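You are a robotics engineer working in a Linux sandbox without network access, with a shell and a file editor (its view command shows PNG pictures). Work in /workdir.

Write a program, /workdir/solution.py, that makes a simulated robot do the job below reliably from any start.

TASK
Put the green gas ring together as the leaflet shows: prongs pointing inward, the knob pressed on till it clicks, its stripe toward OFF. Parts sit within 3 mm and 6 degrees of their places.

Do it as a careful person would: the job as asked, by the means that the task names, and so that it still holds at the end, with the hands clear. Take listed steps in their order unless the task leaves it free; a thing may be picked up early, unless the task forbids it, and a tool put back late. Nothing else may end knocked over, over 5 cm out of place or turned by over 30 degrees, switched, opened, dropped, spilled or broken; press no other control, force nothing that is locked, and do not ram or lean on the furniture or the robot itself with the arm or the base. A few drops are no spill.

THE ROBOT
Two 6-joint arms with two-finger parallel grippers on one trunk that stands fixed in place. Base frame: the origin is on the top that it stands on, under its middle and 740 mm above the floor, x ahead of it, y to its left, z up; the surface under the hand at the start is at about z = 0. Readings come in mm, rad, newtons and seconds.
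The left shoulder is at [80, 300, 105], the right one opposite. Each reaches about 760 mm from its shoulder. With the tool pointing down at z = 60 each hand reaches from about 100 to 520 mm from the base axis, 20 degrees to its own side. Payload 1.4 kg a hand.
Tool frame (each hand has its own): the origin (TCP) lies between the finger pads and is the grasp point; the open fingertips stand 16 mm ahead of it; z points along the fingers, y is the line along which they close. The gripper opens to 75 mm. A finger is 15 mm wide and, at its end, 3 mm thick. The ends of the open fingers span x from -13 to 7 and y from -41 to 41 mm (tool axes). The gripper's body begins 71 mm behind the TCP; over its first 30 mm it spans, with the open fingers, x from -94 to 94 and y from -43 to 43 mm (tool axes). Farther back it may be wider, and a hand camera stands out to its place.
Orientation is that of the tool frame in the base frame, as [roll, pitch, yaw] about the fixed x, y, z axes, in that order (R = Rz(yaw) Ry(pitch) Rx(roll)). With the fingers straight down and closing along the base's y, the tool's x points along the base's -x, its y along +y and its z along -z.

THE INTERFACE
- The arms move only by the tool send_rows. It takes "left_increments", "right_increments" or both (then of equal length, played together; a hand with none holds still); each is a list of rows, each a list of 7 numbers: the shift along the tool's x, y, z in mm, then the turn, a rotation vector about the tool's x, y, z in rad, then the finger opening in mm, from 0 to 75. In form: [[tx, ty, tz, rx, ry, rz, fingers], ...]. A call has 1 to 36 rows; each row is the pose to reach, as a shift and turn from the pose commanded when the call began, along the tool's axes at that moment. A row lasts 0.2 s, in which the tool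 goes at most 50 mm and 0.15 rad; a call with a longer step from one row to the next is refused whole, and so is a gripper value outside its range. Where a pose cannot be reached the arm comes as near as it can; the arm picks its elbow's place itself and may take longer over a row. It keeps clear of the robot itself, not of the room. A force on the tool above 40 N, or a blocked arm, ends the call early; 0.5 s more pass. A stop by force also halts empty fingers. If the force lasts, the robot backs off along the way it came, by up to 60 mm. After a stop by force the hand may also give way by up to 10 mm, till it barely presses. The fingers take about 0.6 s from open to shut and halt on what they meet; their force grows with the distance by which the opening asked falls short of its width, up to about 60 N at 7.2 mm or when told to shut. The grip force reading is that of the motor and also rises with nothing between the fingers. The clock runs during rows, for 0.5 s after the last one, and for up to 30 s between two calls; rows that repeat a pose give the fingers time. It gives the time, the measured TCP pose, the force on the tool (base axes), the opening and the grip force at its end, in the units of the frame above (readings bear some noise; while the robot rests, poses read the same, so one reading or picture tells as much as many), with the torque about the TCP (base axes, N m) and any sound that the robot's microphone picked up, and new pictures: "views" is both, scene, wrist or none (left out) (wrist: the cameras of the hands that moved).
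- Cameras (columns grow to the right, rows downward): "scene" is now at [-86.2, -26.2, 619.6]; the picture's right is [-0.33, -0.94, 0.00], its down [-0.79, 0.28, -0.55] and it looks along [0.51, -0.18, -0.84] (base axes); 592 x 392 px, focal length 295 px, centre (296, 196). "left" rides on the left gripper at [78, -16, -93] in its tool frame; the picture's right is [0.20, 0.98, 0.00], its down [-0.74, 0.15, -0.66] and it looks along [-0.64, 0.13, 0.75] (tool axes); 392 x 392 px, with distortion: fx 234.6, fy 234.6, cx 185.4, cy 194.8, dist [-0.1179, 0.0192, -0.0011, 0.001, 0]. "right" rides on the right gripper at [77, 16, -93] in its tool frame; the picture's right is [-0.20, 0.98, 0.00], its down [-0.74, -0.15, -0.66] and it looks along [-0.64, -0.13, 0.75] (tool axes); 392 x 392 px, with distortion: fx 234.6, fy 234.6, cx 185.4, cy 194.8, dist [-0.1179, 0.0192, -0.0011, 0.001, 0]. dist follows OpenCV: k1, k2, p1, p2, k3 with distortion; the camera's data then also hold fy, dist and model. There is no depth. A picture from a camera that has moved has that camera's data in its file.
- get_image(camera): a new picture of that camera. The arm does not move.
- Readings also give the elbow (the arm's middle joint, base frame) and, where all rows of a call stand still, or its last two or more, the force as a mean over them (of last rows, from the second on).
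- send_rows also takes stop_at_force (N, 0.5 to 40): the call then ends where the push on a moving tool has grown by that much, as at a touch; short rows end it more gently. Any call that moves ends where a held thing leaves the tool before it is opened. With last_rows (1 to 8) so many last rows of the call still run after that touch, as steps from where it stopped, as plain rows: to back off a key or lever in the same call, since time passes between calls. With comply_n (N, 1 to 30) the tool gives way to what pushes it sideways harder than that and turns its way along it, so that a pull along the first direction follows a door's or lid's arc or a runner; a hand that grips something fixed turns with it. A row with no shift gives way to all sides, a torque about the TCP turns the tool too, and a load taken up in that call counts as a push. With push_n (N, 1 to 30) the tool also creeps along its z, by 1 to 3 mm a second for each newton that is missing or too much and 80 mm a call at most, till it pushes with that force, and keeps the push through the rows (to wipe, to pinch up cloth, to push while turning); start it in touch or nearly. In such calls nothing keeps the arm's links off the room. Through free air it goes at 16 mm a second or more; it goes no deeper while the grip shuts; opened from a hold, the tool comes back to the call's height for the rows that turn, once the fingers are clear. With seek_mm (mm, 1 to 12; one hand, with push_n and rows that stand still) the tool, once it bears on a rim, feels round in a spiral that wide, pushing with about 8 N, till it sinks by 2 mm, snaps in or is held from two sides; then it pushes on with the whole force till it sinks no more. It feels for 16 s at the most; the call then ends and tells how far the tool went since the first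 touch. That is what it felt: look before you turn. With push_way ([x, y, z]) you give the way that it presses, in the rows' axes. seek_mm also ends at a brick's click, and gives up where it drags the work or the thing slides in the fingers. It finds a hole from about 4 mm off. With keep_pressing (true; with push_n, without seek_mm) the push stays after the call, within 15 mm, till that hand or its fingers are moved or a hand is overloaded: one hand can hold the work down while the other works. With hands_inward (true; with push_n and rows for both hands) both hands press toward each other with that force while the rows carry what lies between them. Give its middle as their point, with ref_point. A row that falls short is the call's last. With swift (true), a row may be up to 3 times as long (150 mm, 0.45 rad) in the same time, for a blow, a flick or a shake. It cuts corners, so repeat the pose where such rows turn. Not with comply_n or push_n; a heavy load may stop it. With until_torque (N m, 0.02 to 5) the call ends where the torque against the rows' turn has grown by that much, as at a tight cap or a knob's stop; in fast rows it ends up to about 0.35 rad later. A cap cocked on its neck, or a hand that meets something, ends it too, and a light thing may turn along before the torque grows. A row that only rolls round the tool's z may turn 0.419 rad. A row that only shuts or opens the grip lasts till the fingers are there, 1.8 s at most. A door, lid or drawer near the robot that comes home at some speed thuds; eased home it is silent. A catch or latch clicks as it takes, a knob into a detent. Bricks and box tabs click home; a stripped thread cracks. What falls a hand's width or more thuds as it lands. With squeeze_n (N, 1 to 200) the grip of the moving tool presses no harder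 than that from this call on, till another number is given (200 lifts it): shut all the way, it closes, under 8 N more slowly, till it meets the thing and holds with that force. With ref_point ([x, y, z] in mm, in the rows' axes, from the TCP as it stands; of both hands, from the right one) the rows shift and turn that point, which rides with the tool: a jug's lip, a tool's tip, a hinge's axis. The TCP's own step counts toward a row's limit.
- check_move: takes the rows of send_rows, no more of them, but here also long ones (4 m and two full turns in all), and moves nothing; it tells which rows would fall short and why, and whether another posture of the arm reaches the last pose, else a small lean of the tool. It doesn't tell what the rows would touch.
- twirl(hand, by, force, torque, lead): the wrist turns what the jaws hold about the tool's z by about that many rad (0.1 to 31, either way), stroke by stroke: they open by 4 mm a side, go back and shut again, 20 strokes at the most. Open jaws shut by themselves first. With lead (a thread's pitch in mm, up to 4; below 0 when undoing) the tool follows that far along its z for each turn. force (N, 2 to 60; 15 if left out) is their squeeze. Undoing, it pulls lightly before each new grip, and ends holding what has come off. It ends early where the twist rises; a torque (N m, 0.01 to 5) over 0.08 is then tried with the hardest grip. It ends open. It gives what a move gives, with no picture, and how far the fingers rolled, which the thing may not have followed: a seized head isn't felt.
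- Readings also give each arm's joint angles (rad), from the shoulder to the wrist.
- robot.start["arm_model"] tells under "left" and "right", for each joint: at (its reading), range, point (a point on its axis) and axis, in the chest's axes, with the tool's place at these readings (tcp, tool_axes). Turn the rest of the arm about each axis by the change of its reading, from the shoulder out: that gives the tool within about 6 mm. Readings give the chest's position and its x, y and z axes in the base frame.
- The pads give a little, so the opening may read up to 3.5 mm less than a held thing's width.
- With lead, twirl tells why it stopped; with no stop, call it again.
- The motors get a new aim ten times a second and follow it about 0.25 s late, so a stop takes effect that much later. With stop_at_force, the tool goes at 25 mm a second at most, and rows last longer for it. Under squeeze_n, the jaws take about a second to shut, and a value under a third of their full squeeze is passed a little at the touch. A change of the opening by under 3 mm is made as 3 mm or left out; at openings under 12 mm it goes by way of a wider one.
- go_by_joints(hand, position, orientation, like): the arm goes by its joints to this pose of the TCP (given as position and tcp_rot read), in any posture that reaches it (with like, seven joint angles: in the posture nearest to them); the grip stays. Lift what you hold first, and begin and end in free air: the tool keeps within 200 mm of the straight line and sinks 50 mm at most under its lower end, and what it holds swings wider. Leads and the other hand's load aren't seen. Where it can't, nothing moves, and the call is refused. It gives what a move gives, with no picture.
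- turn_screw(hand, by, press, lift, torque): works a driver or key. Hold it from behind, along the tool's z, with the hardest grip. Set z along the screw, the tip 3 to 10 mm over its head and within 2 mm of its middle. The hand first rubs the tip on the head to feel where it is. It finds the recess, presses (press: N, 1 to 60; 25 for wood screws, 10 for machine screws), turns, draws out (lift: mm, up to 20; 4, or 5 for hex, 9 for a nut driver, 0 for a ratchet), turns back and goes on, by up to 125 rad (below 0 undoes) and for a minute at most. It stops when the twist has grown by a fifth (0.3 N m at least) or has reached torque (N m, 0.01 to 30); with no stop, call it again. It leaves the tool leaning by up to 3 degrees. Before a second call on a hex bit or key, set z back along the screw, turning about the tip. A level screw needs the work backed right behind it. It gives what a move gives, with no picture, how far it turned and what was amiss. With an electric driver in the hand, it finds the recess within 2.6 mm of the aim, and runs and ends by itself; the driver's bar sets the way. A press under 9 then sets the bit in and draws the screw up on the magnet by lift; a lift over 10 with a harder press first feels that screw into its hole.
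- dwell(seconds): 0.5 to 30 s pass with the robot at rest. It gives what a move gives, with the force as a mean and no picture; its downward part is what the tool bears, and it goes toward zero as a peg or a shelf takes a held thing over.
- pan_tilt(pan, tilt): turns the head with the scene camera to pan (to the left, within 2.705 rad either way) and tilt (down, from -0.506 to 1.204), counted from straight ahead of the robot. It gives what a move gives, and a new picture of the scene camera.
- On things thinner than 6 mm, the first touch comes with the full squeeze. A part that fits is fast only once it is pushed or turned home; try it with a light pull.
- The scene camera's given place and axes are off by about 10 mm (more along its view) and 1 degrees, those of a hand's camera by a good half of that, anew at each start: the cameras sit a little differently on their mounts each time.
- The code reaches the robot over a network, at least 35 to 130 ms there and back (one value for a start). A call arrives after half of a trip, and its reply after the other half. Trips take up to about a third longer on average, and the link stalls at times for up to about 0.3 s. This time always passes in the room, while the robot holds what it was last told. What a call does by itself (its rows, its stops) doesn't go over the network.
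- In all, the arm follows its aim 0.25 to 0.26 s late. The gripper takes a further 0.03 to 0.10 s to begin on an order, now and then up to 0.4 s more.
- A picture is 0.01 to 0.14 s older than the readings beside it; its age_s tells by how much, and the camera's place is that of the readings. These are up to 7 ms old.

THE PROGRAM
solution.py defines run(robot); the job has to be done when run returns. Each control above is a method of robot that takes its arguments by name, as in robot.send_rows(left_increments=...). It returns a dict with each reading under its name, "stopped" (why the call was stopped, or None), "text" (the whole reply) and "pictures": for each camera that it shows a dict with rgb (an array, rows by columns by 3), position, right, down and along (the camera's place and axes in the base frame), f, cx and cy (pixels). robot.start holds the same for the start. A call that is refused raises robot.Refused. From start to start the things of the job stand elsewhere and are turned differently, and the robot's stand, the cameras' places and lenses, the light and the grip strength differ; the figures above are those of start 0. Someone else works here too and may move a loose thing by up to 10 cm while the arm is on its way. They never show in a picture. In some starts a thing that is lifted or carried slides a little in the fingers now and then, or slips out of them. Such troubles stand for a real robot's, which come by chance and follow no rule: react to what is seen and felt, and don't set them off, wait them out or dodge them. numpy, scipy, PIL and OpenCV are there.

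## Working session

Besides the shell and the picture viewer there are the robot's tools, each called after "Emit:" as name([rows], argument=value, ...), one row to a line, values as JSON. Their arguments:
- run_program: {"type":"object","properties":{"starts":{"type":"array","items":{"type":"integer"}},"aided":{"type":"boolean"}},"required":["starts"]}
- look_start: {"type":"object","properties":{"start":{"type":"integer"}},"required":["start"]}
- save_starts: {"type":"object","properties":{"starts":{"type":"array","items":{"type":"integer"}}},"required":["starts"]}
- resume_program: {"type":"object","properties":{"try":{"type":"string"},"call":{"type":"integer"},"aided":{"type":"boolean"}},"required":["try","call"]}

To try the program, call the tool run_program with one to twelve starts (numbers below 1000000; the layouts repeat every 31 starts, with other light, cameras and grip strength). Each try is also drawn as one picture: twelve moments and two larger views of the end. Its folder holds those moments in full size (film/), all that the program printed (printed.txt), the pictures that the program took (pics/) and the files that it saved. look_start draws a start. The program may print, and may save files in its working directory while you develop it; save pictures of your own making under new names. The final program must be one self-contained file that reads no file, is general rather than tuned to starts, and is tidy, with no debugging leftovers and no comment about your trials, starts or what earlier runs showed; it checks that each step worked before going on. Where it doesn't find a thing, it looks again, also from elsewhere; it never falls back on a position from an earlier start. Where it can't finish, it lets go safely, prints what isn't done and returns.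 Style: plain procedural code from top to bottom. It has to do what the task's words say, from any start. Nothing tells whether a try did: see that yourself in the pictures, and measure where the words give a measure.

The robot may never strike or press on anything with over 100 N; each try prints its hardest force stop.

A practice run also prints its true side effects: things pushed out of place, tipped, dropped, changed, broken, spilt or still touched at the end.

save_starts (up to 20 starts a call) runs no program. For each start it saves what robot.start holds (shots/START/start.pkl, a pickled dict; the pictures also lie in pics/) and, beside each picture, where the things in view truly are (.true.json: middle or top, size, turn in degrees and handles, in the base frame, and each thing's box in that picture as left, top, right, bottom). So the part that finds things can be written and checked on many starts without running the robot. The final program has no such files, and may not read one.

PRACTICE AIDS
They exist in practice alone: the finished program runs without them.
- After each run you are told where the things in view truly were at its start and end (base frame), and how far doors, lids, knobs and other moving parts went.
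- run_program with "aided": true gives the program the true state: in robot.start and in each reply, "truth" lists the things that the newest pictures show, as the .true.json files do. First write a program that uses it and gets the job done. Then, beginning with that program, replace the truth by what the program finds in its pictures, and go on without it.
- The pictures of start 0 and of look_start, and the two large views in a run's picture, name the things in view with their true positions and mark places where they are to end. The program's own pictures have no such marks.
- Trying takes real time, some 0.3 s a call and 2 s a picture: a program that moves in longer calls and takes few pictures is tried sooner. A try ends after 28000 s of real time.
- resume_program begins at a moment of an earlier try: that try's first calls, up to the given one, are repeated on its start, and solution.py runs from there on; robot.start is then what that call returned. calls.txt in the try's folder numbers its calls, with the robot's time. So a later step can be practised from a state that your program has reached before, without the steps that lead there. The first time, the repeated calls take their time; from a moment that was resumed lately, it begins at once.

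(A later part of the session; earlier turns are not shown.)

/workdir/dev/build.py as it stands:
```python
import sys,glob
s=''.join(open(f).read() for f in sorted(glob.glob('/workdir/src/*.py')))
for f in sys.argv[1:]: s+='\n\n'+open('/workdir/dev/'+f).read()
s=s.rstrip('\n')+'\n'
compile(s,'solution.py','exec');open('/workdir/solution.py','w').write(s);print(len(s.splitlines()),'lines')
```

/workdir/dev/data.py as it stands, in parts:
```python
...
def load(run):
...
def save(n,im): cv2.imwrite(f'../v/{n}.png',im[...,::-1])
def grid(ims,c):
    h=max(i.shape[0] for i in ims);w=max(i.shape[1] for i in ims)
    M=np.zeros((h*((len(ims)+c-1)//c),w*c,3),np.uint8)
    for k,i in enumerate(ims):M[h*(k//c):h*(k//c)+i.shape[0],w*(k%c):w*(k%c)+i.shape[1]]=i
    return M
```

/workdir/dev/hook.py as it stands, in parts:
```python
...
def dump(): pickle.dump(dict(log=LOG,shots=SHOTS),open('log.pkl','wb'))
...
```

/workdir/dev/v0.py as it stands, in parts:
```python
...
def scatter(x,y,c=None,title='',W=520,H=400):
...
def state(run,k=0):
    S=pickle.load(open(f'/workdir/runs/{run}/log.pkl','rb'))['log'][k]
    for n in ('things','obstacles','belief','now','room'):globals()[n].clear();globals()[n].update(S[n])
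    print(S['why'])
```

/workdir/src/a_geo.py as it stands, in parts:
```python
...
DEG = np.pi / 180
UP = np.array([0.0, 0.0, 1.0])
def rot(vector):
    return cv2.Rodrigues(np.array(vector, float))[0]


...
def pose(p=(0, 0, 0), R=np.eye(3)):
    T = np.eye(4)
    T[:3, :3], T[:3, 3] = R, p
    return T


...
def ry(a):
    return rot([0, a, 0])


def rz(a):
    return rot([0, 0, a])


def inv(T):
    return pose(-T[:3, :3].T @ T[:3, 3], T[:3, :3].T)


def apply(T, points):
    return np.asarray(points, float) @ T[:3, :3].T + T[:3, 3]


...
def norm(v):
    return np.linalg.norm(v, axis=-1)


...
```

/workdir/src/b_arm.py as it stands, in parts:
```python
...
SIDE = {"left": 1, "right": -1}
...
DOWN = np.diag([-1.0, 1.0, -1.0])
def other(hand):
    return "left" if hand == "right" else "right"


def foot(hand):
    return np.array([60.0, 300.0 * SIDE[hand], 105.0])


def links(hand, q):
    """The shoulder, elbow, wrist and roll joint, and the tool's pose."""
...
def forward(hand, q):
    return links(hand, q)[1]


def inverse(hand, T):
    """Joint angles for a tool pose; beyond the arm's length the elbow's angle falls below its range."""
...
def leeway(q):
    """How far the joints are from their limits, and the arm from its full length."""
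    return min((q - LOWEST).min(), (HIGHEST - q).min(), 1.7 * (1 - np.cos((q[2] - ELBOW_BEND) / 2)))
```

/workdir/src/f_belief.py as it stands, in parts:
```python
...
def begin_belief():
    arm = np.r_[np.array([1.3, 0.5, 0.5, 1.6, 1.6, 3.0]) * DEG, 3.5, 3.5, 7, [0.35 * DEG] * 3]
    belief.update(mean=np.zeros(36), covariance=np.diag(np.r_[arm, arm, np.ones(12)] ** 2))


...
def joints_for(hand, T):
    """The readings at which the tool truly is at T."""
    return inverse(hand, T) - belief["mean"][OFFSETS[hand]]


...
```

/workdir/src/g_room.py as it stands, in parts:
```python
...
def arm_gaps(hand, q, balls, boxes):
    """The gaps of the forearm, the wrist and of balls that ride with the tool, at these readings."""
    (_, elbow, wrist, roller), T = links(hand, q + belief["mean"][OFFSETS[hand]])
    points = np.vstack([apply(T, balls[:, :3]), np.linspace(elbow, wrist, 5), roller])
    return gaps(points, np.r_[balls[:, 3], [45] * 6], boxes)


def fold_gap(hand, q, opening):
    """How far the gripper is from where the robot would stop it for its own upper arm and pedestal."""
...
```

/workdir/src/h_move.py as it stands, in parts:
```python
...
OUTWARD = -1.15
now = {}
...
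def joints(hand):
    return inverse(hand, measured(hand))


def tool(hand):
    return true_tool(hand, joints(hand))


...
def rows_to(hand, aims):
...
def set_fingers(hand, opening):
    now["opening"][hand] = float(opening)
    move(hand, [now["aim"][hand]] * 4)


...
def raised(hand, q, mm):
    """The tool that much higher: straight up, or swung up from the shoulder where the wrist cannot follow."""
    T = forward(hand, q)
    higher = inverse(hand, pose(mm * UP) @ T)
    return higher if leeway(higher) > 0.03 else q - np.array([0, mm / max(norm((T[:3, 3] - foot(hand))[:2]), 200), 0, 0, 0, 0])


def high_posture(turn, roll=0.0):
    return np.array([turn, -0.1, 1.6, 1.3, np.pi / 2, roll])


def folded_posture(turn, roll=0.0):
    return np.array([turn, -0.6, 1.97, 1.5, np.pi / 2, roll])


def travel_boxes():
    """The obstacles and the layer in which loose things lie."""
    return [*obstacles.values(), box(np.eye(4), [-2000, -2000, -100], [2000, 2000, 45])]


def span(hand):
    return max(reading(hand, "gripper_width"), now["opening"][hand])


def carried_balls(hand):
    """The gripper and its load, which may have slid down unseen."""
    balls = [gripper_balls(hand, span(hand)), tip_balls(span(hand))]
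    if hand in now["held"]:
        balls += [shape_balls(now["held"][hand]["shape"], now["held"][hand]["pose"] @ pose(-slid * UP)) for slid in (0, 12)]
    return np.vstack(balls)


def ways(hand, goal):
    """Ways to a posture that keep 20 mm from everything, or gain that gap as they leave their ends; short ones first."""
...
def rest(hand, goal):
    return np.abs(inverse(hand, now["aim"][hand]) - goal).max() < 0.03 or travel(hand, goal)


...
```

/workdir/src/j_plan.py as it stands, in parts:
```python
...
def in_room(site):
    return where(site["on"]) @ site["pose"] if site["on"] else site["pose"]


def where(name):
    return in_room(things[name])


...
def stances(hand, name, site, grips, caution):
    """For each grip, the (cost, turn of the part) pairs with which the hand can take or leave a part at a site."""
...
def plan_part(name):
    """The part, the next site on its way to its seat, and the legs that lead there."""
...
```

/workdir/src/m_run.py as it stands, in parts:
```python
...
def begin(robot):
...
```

```bash
cd /workdir/dev; export OMP_NUM_THREADS=1 OPENBLAS_NUM_THREADS=1; cat > q24.py <<'E'
from v0 import *
def show(run,k):
    state(run,k)
    for h in SIDE:
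        q=inverse(h,now['aim'][h]);balls=carried_balls(h);names=[*obstacles,'layer'];g=arm_gaps(h,q,balls,travel_boxes())
        print(h,q,'read',joints(h),'lee %.3f'%leeway(q),'fold %.1f'%fold_gap(h,q,span(h)),[(names[i],round(g[i])) for i in np.argsort(g)[:4]],tool(h)[:3,3], links(h,q)[0].round().tolist())
show('028_start100',0)
n,site,L=plan_part('ring');print(where('ring')[:3,3],site['on'],[(l['hand'],round(l['cost'],1)) for l in L[:70:5]],len(L))
show('028_start118',2)
h='left';held=now['held'][h];site=held['sites'][0];grip=dict(held['grip'],pose=inv(held['pose']));print(held['name'],stances(h,'cap',site,[grip],0))
goal=raised(h,joints_for(h,pose(24*UP)@in_room(site)@pose(R=rz(stances(h,'cap',site,[grip],0)[0][0][1]))@grip['pose']),25);print(goal,len(list(ways(h,goal))))
show('028_start118',3)
E
python3 q24.py; grep "no reach" /workdir/runs/028_start118/trace.txt | head -1 | cut -c1-600
```

```text
no way to take the ring
left [-1.15  0.    1.    1.5   1.57  0.  ] read [-1.15  0.    0.99  1.5   1.57 -0.01] lee 0.035 fold 85.9 [(('left side', 'tall'), 179), ('left', 184), ('mast', 229), (('left side', 'low'), 264)] [188.35 578.66 334.24] [[68.0, 318.0, 105.0], [68.0, 318.0, 369.0], [139.0, 477.0, 552.0], [157.0, 517.0, 493.0]]
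right [-1.15  0.    1.    1.5   1.57  0.  ] read [-1.15 -0.    1.01  1.49  1.57  0.  ] lee 0.035 fold 85.9 [(('right side', 'leaflet'), 160), (('right side', 'tall'), 182), ('right', 184), ('mast', 228)] [ 173.48 -571.16  326.9 ] [[68.0, -318.0, 105.0], [68.0, -318.0, 369.0], [139.0, -477.0, 552.0], [157.0, -517.0, 493.0]]
[ 35.75 171.2    0.  ] stove [('right', np.float64(6.9)), ('right', np.float64(7.4)), ('right', np.float64(7.7)), ('right', np.float64(7.9)), ('right', np.float64(8.0)), ('right', np.float64(8.1)), ('right', np.float64(8.2)), ('right', np.float64(8.6)), ('right', np.float64(8.8)), ('right', np.float64(8.9)), ('right', np.float64(9.1)), ('right', np.float64(9.3)), ('right', np.float64(9.8)), ('left', np.float64(10.7))] 75
no way to carry the cap
left [ 1.79 -0.29  2.38  1.09  1.43 -1.62] read [ 1.79 -0.27  2.4   1.08  1.43 -1.62] lee 0.439 fold 36.7 [('layer', -32), ('table', 13), ('mast', 19), ('left', 98)] [ 41.2  113.56  39.97] [[56.0, 280.0, 105.0], [72.0, 353.0, 358.0], [20.0, 117.0, 287.0], [20.0, 120.0, 213.0]]
right [-1.15  0.    1.    1.5   1.57  0.  ] read [-1.15  0.    0.99  1.51  1.57 -0.  ] lee 0.035 fold 85.9 [(('right side', 'tall'), 178), ('right', 184), ('mast', 228), (('right side', 'low'), 263)] [ 183.3 -576.3  333.8] [[68.0, -318.0, 105.0], [68.0, -318.0, 369.0], [139.0, -477.0, 552.0], [157.0, -517.0, 493.0]]
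cap [[(np.float64(0.7989158918891112), np.float64(4.1887902047863905)), (np.float64(0.8077432477600066), np.float64(4.39822971502571)), (np.float64(0.8078209616429504), np.float64(3.9793506945470716)), (np.float64(0.8260244708403809), np.float64(3.141592653589793)), (np.float64(0.826437825446774), np.float64(2.9321531433504737)), (np.float64(0.8391278500434437), np.float64(3.7699111843077517)), (np.float64(0.8400699810416079), np.float64(3.351032163829113)), (np.float64(0.8444478713918996), np.float64(2.722713633111154)), (np.float64(0.8487750504303443), np.float64(3.5604716740684323)), (np.float64(0.8519446385143026), np.float64(4.60766922526503)), (np.float64(0.8874701625705365), np.float64(2.5132741228718345)), (np.float64(0.9205411023742873), np.float64(4.817108735504349)), (np.float64(0.9752401490575319), np.float64(2.303834612632515)), (np.float64(1.0433984383764336), np.float64(5.026548245743669)), (np.float64(1.0767260446998699), np.float64(2.0943951023931953)), (np.float64(1.2307002081073501), np.float64(5.235987755982989)), (np.float64(1.2427063760778476), np.float64(1.8849555921538759)), (np.float64(1.5692379091934348), np.float64(5.445427266222308)), (np.float64(1.574622655152746), np.float64(1.6755160819145565)), (np.float64(2.3654019552576218), np.float64(5.654866776461628))]]
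[-0.34 -0.09  1.76  1.41  1.64  0.51] 0
no way to take the cap
left [ 1.8  -0.29  2.38  1.09  1.44 -1.61] read [ 1.8  -0.28  2.38  1.08  1.44 -1.62] lee 0.445 fold 33.5 [('layer', -15), ('cap', 13), ('mast', 18), ('table', 30)] [ 40.53 107.94  45.42] [[56.0, 281.0, 105.0], [72.0, 354.0, 358.0], [18.0, 117.0, 288.0], [19.0, 120.0, 215.0]]
right [-1.15  0.    1.    1.5   1.57  0.  ] read [-1.15  0.01  0.99  1.51  1.57 -0.  ] lee 0.035 fold 85.9 [(('right side', 'tall'), 178), ('right', 184), ('mast', 228), (('right side', 'low'), 263)] [ 183.4 -576.3  333.6] [[68.0, -318.0, 105.0], [68.0, -318.0, 369.0], [139.0, -477.0, 552.0], [157.0, -517.0, 493.0]]
464 #66   no reach left [-0.42, -0.02, 1.9, 1.3, 1.57, 0.65] 50 left hand would fall short: row 3, 4, 5, 6, 7, 8, 9, 10, 11, 12, 13, 14, 15, 16, 17, 18, 19, 20, 21, 22, 23, 24, 25, 26, 27, 28, 29, 30, 31, 32, 33, 34, 35, 36 (row 3: the arm would meet the robot's b
```

View /workdir/runs/028_start118/film.png

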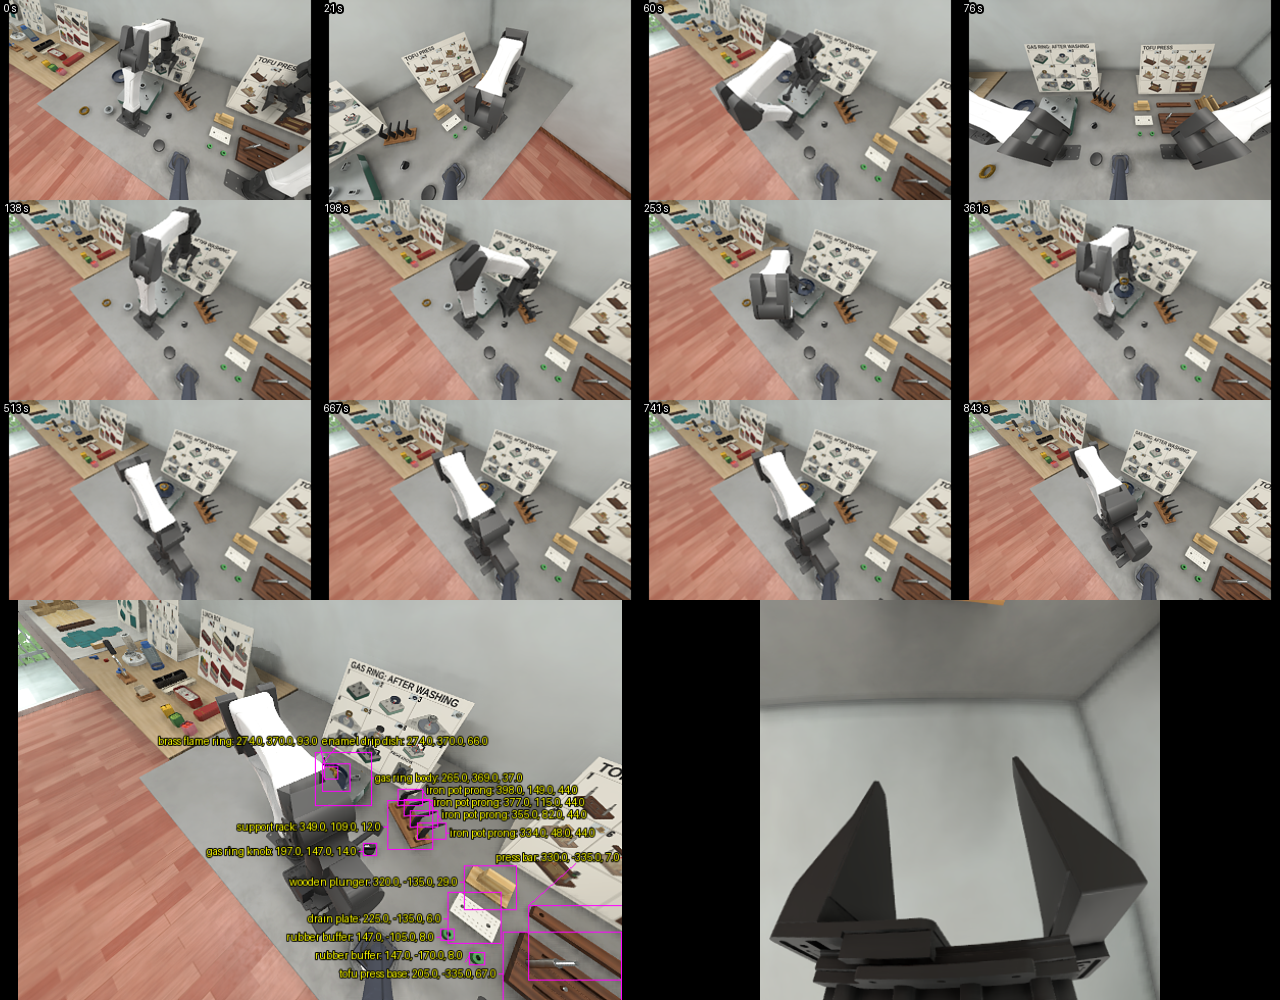

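```bash
cd /workdir/dev; cat > t8.py <<'E'
import re,pickle,time
def trace(*a):pass
def run(robot):
    begin(robot);rng=np.random.default_rng(int(abs(robot.start['left_position'][0]*10+robot.start['right_position'][1]*100)));t0=time.time();out=[]
    for hand in SIDE:
        for h in SIDE:rest(h,folded_posture(0.0))
        rest(other(hand),np.array([OUTWARD,0,1.0,1.5,np.pi/2,0]));rest(hand,high_posture(0.5))
        for n in range(330):
            if n%30==0:set_fingers(hand,rng.choice([20,50,75]))
            while True:
                r,z=rng.uniform(130,330) if rng.random()<.6 else rng.uniform(330,560),rng.uniform(10,120) if rng.random()<.6 else rng.uniform(120,330)
                R=rot([*rng.normal(0,.25,2),0])@rz(rng.uniform(-np.pi,np.pi))@DOWN
                q=inverse(hand,pose(foot(hand)*[1,1,0]+[r,0,z],R))
                if leeway(q)>0.03 and fold_gap(hand,q,span(hand))>10:break
            s=inverse(hand,now['aim'][hand]);a=q.copy();a[0]=0.9;b=q.copy();b[0]=2.1
            Q=list(np.linspace(s,a,7)[1:])+list(np.linspace(a,b,31)[1:])
            def first(Q):
                try:t=robot.check_move(**rows_to(hand,[forward(hand,p) for p in Q]))['text']
                except robot.Refused as e:return None,str(e)
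                m=re.search(r'\(row (\d+): ([^;]*)',t)
                return (int(m[1])-1,m[2]) if m else (None,t[:60])
            i,why=first(Q)
            if i is not None and i>6:
                Q=list(np.linspace(s,a,7)[1:])+list(np.linspace(a,Q[i-1],13)[1:])+list(np.linspace(Q[i-1],Q[i],9)[1:]);j,why=first(Q)
                if j is not None and j>17:out.append(dict(hand=hand,q=(Q[j-1]+Q[j])/2,why=why,span=span(hand),other=joints(other(hand)),hit=True))
            elif i is None:out.append(dict(hand=hand,q=b,why=why,span=span(hand),hit=False))
    pickle.dump(out,open('out.pkl','wb'));print(len(out),time.time()-t0)
E
python3 build.py t8.py
```

```text
2092 lines
```

Emit:
run_program(starts=[0,13], aided=true)

```text
start 0: the program ran to its end; ended at 198 s after 1238 calls; force stops 0; side effects: none; picture: runs/029_start0/film.png
truly, at the start (base frame, mm): gas ring body middle [309.0, -187.0, 37.0], turned -96.0 degrees; enamel drip dish middle [394.0, 136.0, 10.0], turned -27.0 degrees; burner head middle [80.0, -64.0, 16.0], turned 1.0 degrees; brass flame ring middle [250.0, 65.0, 7.0], turned -77.0 degrees; burner cap middle [49.0, -499.0, 8.0], turned -176.0 degrees; iron pot prong middle [347.0, -394.0, 44.0], turned 154.0 degrees; iron pot prong middle [329.0, -430.0, 44.0], turned 154.0 degrees; iron pot prong middle [312.0, -466.0, 44.0], turned 154.0 degrees; iron pot prong middle [294.0, -502.0, 44.0], turned 154.0 degrees; gas ring knob middle [428.0, -455.0, 14.0], turned -112.0 degrees; rubber buffer middle [197.0, -655.0, 8.0], turned 90.0 degrees; rubber buffer middle [197.0, -720.0, 8.0], turned 90.0 degrees; drain plate middle [275.0, -685.0, 6.0], turned -90.0 degrees; wooden plunger middle [370.0, -685.0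, 29.0], turned -90.0 degrees; support rack middle [303.0, -439.0, 12.0], turned -116.0 degrees; tofu press base middle [255.0, -885.0, 67.0], turned -90.0 degrees
truly, at the end (base frame, mm): gas ring body middle [309.0, -187.0, 37.0], turned -96.0 degrees; enamel drip dish middle [394.0, 136.0, 10.0], turned -27.0 degrees; burner head middle [80.0, -64.0, 16.0], turned 1.0 degrees; brass flame ring middle [250.0, 65.0, 7.0], turned -77.0 degrees; burner cap middle [49.0, -499.0, 8.0], turned -176.0 degrees; iron pot prong middle [347.0, -394.0, 44.0], turned 154.0 degrees; iron pot prong middle [329.0, -430.0, 44.0], turned 154.0 degrees; iron pot prong middle [312.0, -466.0, 44.0], turned 154.0 degrees; iron pot prong middle [294.0, -502.0, 44.0], turned 154.0 degrees; gas ring knob middle [428.0, -455.0, 14.0], turned -112.0 degrees; leaflet middle [613.0, -200.0, 133.0], turned -89.0 degrees; support rack middle [303.0, -439.0, 12.0], turned -116.0 degrees; tomato cup middle [175.0, 465.0, 21.0], turned -76.0 degrees
602 318.36086988449097

start 13: the program ran to its end; ended at 151 s after 1247 calls; force stops 0; side effects: none; picture: runs/029_start13/film.png
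truly, at the start (base frame, mm): gas ring body middle [337.0, 111.0, 37.0], turned -84.0 degrees; enamel drip dish middle [382.0, 331.0, 10.0], turned -106.0 degrees; burner head middle [242.0, 337.0, 16.0], turned 88.0 degrees; brass flame ring middle [125.0, 427.0, 7.0], turned 58.0 degrees; burner cap middle [121.0, -52.0, 8.0], turned 27.0 degrees; iron pot prong middle [351.0, -60.0, 44.0], turned -163.0 degrees; iron pot prong middle [362.0, -98.0, 44.0], turned -163.0 degrees; iron pot prong middle [374.0, -137.0, 44.0], turned -163.0 degrees; iron pot prong middle [385.0, -175.0, 44.0], turned -163.0 degrees; gas ring knob middle [227.0, -225.0, 14.0], turned -107.0 degrees; wooden plunger middle [370.0, -385.0, 29.0], turned -90.0 degrees; drain plate middle [275.0, -385.0, 6.0], turned -90.0 degrees; support rack middle [349.0, -123.0, 12.0], turned -73.0 degrees; rubber buffer middle [197.0, -355.0, 8.0], turned 90.0 degrees; leaflet middle [616.0, 85.0, 133.0], turned -90.0 degrees; press bar middle [380.0, -585.0, 7.0], turned -90.0 degrees
truly, at the end (base frame, mm): gas ring body middle [337.0, 111.0, 37.0], turned -84.0 degrees; enamel drip dish middle [382.0, 331.0, 10.0], turned -106.0 degrees; burner head middle [242.0, 337.0, 16.0], turned 88.0 degrees; burner cap middle [121.0, -52.0, 8.0], turned 27.0 degrees; iron pot prong middle [351.0, -60.0, 44.0], turned -163.0 degrees; iron pot prong middle [362.0, -98.0, 44.0], turned -163.0 degrees; iron pot prong middle [374.0, -137.0, 44.0], turned -163.0 degrees; iron pot prong middle [385.0, -175.0, 44.0], turned -163.0 degrees; gas ring knob middle [227.0, -225.0, 14.0], turned -107.0 degrees; support rack middle [349.0, -123.0, 12.0], turned -73.0 degrees; rubber buffer middle [197.0, -355.0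, 8.0], turned 90.0 degrees; wooden plunger middle [370.0, -385.0, 29.0], turned -90.0 degrees; drain plate middle [275.0, -385.0, 6.0], turned -90.0 degrees; rubber buffer middle [197.0, -420.0, 8.0], turned 90.0 degrees; tomato cup middle [175.0, 765.0, 21.0], turned -76.0 degrees; bean cup middle [170.0, 860.0, 21.0], turned -84.0 degrees
604 308.01264238357544
```

```bash
cd /workdir/dev; export OMP_NUM_THREADS=1 OPENBLAS_NUM_THREADS=1; cat > q25.py <<'E'
from v0 import *
from collections import Counter
from scipy.optimize import least_squares
D=sum((pickle.load(open(f'/workdir/runs/029_start{s}/out.pkl','rb')) for s in (0,13)),[])
print(Counter((d['hand'],d['hit'],d['why'][:45]) for d in D))
H=[d for d in D if d['hit']]
ims=[]
def pts(d):
    (sh,el,wr,ro),T=links(d['hand'],d['q']);s=SIDE[d['hand']]
    balls=np.array([(82,-19*s,-119,39),(-43,0,-156,54),(-26,0,-80,66)]+[(x,k*(d['span']/2+y),z,r) for k in (-1,1) for x,y,z,r in ((1,16,-60,36),(-43,-10,-63,62),(-1,1,-6,35))])
    P=np.vstack([np.c_[apply(T,balls[:,:3]),balls[:,3]],[[*ro,45],[*wr,45]],np.c_[np.linspace(wr,el,6)[1:],[45]*5],np.c_[np.linspace(el,sh,6)[1:],[45]*5]])
    P[:,1]*=s;return P
if __name__=='__main__':
  rows=[]
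  for d in H:
    P=pts(d);g=np.hypot(P[:,0]+30,P[:,1])-P[:,3];o=np.hypot(P[:,0]-60,P[:,1]+300)-P[:,3];i=g.argmin()
    rows.append((g[i],P[i,2],i,o.min(),np.arctan2(P[i,1],P[i,0]+30)/DEG,P[o.argmin(),2]))
  R=np.array(rows)
  save('a',grid([scatter(R[:,0],R[:,1],R[:,2],'gap to axis vs z'),scatter(R[:,0],R[:,4],R[:,2],'gap vs bearing'),scatter(R[:,0],R[:,3],R[:,2],'gap vs other'),scatter(R[:,0],R[:,2],R[:,1],'gap vs ball')],2))
E
python3 q25.py
```

```text
Counter({('right', True, "the arm would meet the robot's body"): 491, ('left', True, "the arm would meet the robot's body"): 484, ('left', False, 'every row is in reach'): 118, ('right', False, 'every row is in reach'): 108, ('left', True, 'the arm would meet the other arm'): 3, ('right', True, 'the arm would meet the other arm'): 2})
```

View /workdir/v/a.png

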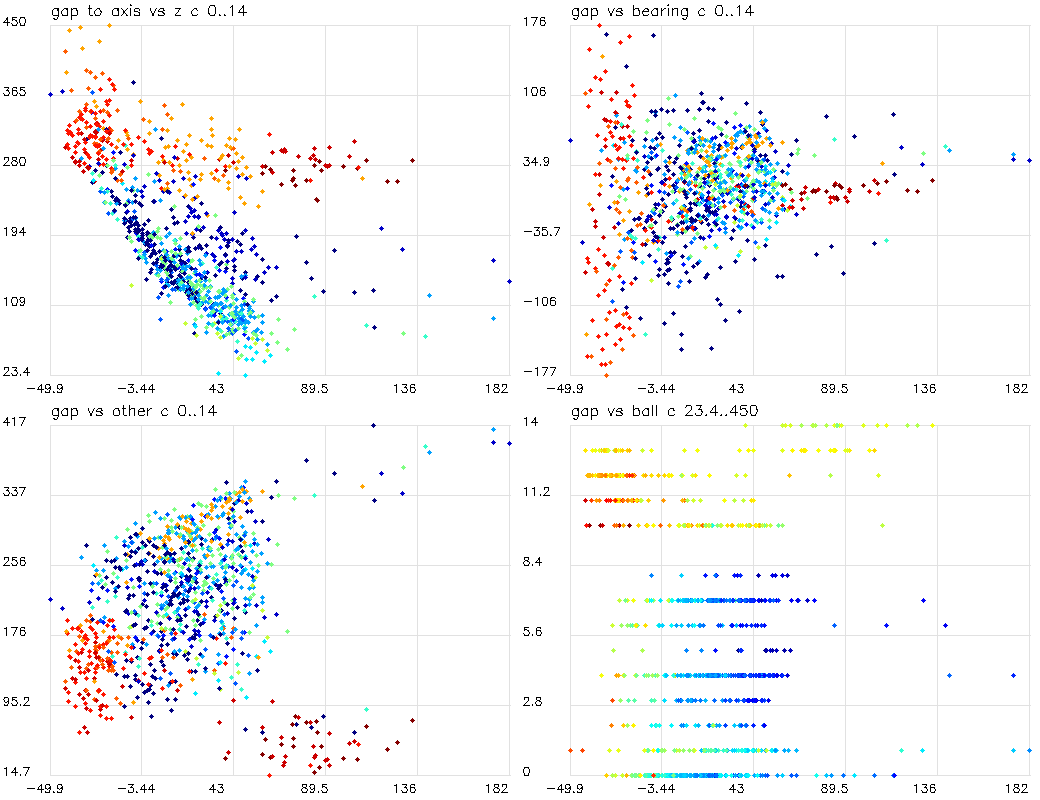

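```bash
cd /workdir/dev; export OMP_NUM_THREADS=1 OPENBLAS_NUM_THREADS=1; cat > q26.py <<'E'
from q25 import *
P=np.array([pts(d) for d in H])
def boxgap(X,c,h):
    o=np.abs(X-c)-h;return norm(np.maximum(o,0))+np.minimum(o.max(-1),0)
def parts(p,P):
    X=P[...,:3];r=P[...,3].copy();r[:,9]=p[0];r[:,10]=p[1];r[:,11:15]=p[2];r[:,15]=p[3];r[:,16:]=p[4]
    R=ry(p[5]);mast=boxgap((X-[p[6],0,0])@R,[0,0,300],np.array([p[7],p[8],400]))-r
    base=boxgap(X,[p[9],0,0],np.array(p[10:13]))-r
    ped=np.minimum(*[boxgap(X,[60,-300,0],np.array(h)) for h in ((14,80,54),(17,17,135))])-r
    own=np.minimum(*[boxgap(X,[60,300,0],np.array(h)) for h in ((14,80,54),(17,17,135))])-r
    return np.stack([mast.min(1),base.min(1),ped.min(1),own[:,:9].min(1)],1),mast.argmin(1)
best=None
for seed in range(8):
    rng=np.random.default_rng(seed)
    p0=np.array([45,45,45,45,45,-.45,30,25,25,0,40,40,60.])*(1+.25*rng.normal(size=13))
    s=least_squares(lambda p:parts(p,P)[0].min(1),p0,loss='soft_l1',f_scale=2,x_scale=[1]*5+[.005]+[1]*7)
    if best is None or s.cost<best.cost:best=s
    print(round(s.cost),s.x)
g,b=parts(best.x,P);r=g.min(1);print(np.percentile(r,[1,5,25,50,75,95,99]),Counter(g.argmin(1)),sorted(Counter(b[g.argmin(1)==0]).items()))
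for k in range(4):print(k,np.percentile(r[g.argmin(1)==k],[5,25,50,75,95]) if (g.argmin(1)==k).any() else '')
for k in range(16):
    m=(b==k)&(g.argmin(1)==0)
    if m.sum()>2:print('ball',k,m.sum(),np.percentile(r[m],[5,25,50,75,95]))
N=np.array([pts(d) for d in D if not d['hit']]);print(np.percentile(parts(best.x,N)[0].min(1),[0,2,10]))
E
python3 q26.py
```

```text
Counter({('right', True, "the arm would meet the robot's body"): 491, ('left', True, "the arm would meet the robot's body"): 484, ('left', False, 'every row is in reach'): 118, ('right', False, 'every row is in reach'): 108, ('left', True, 'the arm would meet the other arm'): 3, ('right', True, 'the arm would meet the other arm'): 2})
11107 [ 46.41 -54.76  48.73 -30.68 -58.4   -0.37  31.15   4.96   6.59  -0.31  20.46  21.18  65.69]
9056 [     72.72      58.6       44.37      90.31      44.02      -0.37      71.62     -33.62      24.73 -128117.49  128141.62      15.94      54.15]
9386 [    47.13     56.68     43.96     87.4    -281.12     -0.38     72.98    -33.51     30.52 -39627.56  39651.45     15.16     54.84]
9058 [ 73.53  57.48  45.07  70.21 117.07  -0.37  71.95 -33.48  24.25 -18.    42.1   15.92  54.13]
7159 [ 37.67  65.65  50.22  72.68  22.87  -0.41  77.6  -31.25  17.44  24.3  -57.84 170.3  244.  ]
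9287 [ 35.98  62.68  47.68 -14.16  24.6   -0.4   78.1  -32.46  24.74  -2.82  13.82  26.94  50.1 ]
9056 [   72.96    58.7     44.39    80.52   116.62    -0.37    71.64   -33.62    24.59 -2529.26  2553.4     15.92    54.14]
9387 [   45.01    56.72    44.07   -47.6    112.41    -0.38    72.99   -33.5     30.46 -2692.86  2716.71    15.05    55.09]
[-15.07  -9.58  -3.13   0.12   4.1   13.37  20.19] Counter({np.int64(0): 737, np.int64(1): 171, np.int64(2): 51, np.int64(3): 21}) [(np.int64(0), 118), (np.int64(1), 9), (np.int64(2), 30), (np.int64(3), 32), (np.int64(4), 172), (np.int64(5), 52), (np.int64(6), 35), (np.int64(7), 128), (np.int64(8), 57), (np.int64(10), 26), (np.int64(11), 33), (np.int64(12), 37), (np.int64(13), 8)]
0 [-10.46  -3.29  -0.01   3.72  12.89]
1 [-6.1  -3.01 -0.15  4.28 15.89]
2 [-10.42  -0.8    2.55   5.32  21.67]
3 [-0.44  0.91  4.03  6.63 16.41]
ball 0 118 [-6.38 -4.37 -1.43  1.47  7.31]
ball 1 9 [-6.86 -6.13  1.12  1.13  2.76]
ball 2 30 [-18.25 -13.13  -6.05  -0.84   5.75]
ball 3 32 [-4.41 -3.65 -1.31  3.97 14.64]
ball 4 172 [-11.24  -4.     2.04   8.96  15.56]
ball 5 52 [-2.97 -1.08  0.99  3.45  8.19]
ball 6 35 [-4.22 -2.86 -0.02  2.96 10.92]
ball 7 128 [-11.81  -7.29  -1.1    3.72  13.52]
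ball 8 57 [-3.01 -0.79  1.57  4.24  9.29]
ball 10 26 [-6.02 -1.26  0.31  4.43  6.14]
ball 11 33 [-3.47 -1.39  0.19  2.53  6.17]
ball 12 37 [-4.22 -1.19 -0.06  1.31  3.83]
ball 13 8 [-3.16 -2.75 -1.52  0.57  1.46]
[-7.43 -6.31  1.65]
```

```bash
cd /workdir/dev; export OMP_NUM_THREADS=1 OPENBLAS_NUM_THREADS=1; cat > q27.py <<'E'
from q25 import *
P=np.array([pts(d) for d in H])
def boxgap(X,c,h):
    o=np.abs(X-c)-h;return norm(np.maximum(o,0))+np.minimum(o.max(-1),0)
def parts(p,P):
    X=P[...,:3];r=P[...,3].copy();r[:,9]=p[0];r[:,10]=p[0];r[:,11:15]=p[1];r[:,15]=p[2];r[:,16:]=0
    R=ry(p[3]);mast=boxgap((X-[p[4],0,0])@R,[0,0,300],np.array([abs(p[5]),abs(p[6]),400]))-r
    base=boxgap(X,[0,0,0],np.abs(p[7:10]))-r
    ped=np.minimum(*[boxgap(X,[60,-300,0],np.array(h)) for h in ((14,80,54),(17,17,135))])-r
    own=np.minimum(*[boxgap(X,[60,300,0],np.array(h)) for h in ((14,80,54),(17,17,135))])-r
    return np.stack([mast.min(1),base.min(1),ped.min(1),own[:,:9].min(1)],1),mast.argmin(1)
best=None
for seed in range(8):
    rng=np.random.default_rng(seed)
    p0=np.array([55,45,60,-.38,32,5,7,21,21,65.])*(1+.15*rng.normal(size=10))
    s=least_squares(lambda p:parts(p,P)[0].min(1),p0,loss='soft_l1',f_scale=2,x_scale=[1]*3+[.005]+[1]*6)
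    if best is None or s.cost<best.cost:best=s
    print(round(s.cost),s.x)
g,b=parts(best.x,P);r=g.min(1);print(np.percentile(r,[1,5,25,50,75,95,99]),Counter(g.argmin(1)))
for k in range(4):print(k,np.percentile(r[g.argmin(1)==k],[5,25,50,75,95]) if (g.argmin(1)==k).any() else '')
for q,sp in (([1.79,-0.29,2.38,1.09,1.43,-1.62],57),([1.8,-0.29,2.38,1.09,1.44,-1.61],71)):
  for up in (0,20,40,60,90):print(up,parts(best.x,pts(dict(hand='left',q=raised('left',np.array(q),up),span=sp))[None]))
begin_belief()
for up in (0,-35,-57):print(up,parts(best.x,pts(dict(hand='right',q=inverse('right',pose(up*UP)@forward('right',np.array([1.48,0.77,1.22,1.09,1.38,1.7]))),span=74))[None]))
E
python3 q27.py
```

```text
Counter({('right', True, "the arm would meet the robot's body"): 491, ('left', True, "the arm would meet the robot's body"): 484, ('left', False, 'every row is in reach'): 118, ('right', False, 'every row is in reach'): 108, ('left', True, 'the arm would meet the other arm'): 3, ('right', True, 'the arm would meet the other arm'): 2})
10337 [ 76.04  49.65 107.1   -0.38  38.82  -0.     3.67  20.12  20.63  62.59]
10346 [75.85 49.32 62.97 -0.37 37.93 -0.    3.7  19.38 19.73 66.3 ]
11548 [   81.87 -1219.04   130.99    -0.38    28.62    -9.8     -4.1     21.71    18.43    58.68]
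10383 [79.44 48.24 -2.63 -0.37 26.77 10.5   2.07 18.63 20.   67.57]
10331 [ 75.98  49.31 106.5   -0.38  38.05  -0.     3.63  19.4   19.72  66.27]
10347 [76.07 49.37 75.57 -0.37 38.02  0.    3.4  18.82 20.01 67.35]
10346 [75.91 49.36 37.02 -0.37 37.98  0.    3.64 19.41 19.76 66.21]
10354 [ 76.09  49.88 -73.77  -0.38  39.16   0.     3.82  20.57  20.54  61.22]
[-19.58 -11.58  -3.62   0.14   5.4   19.91  31.74] Counter({np.int64(0): 597, np.int64(1): 302, np.int64(2): 51, np.int64(3): 30})
0 [-11.61  -3.7   -0.35   4.85  19.33]
1 [-11.86  -4.72  -0.01   5.76  16.71]
2 [-10.42  -0.8    2.55   5.32  21.67]
3 [-0.31  2.22  6.14 16.62 30.48]
0 (array([[ 42.46,  30.46, 260.93,  36.56]]), array([6]))
20 (array([[ 44.63,  38.11, 264.79,  38.53]]), array([7]))
40 (array([[ 45.94,  41.52, 269.91,  45.51]]), array([7]))
60 (array([[ 47.71,  49.65, 276.23,  56.42]]), array([7]))
90 (array([[ 51.22,  68.11, 287.81,  77.57]]), array([7]))
0 (array([[ 35.68,  24.72, 254.64,  29.58]]), array([6]))
20 (array([[ 37.92,  31.37, 258.59,  31.89]]), array([7]))
40 (array([[ 39.12,  35.09, 263.81,  39.63]]), array([7]))
60 (array([[ 40.83,  43.87, 270.26,  51.4 ]]), array([7]))
90 (array([[ 44.3 ,  63.4 , 282.05,  73.67]]), array([7]))
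0 (array([[ 66.42,  65.72, -25.05, 295.06]]), array([15]))
-35 (array([[ 61.21,  64.98, -39.81, 294.51]]), array([15]))
-57 (array([[ 56.99,  64.98, -39.81, 294.51]]), array([15]))
```

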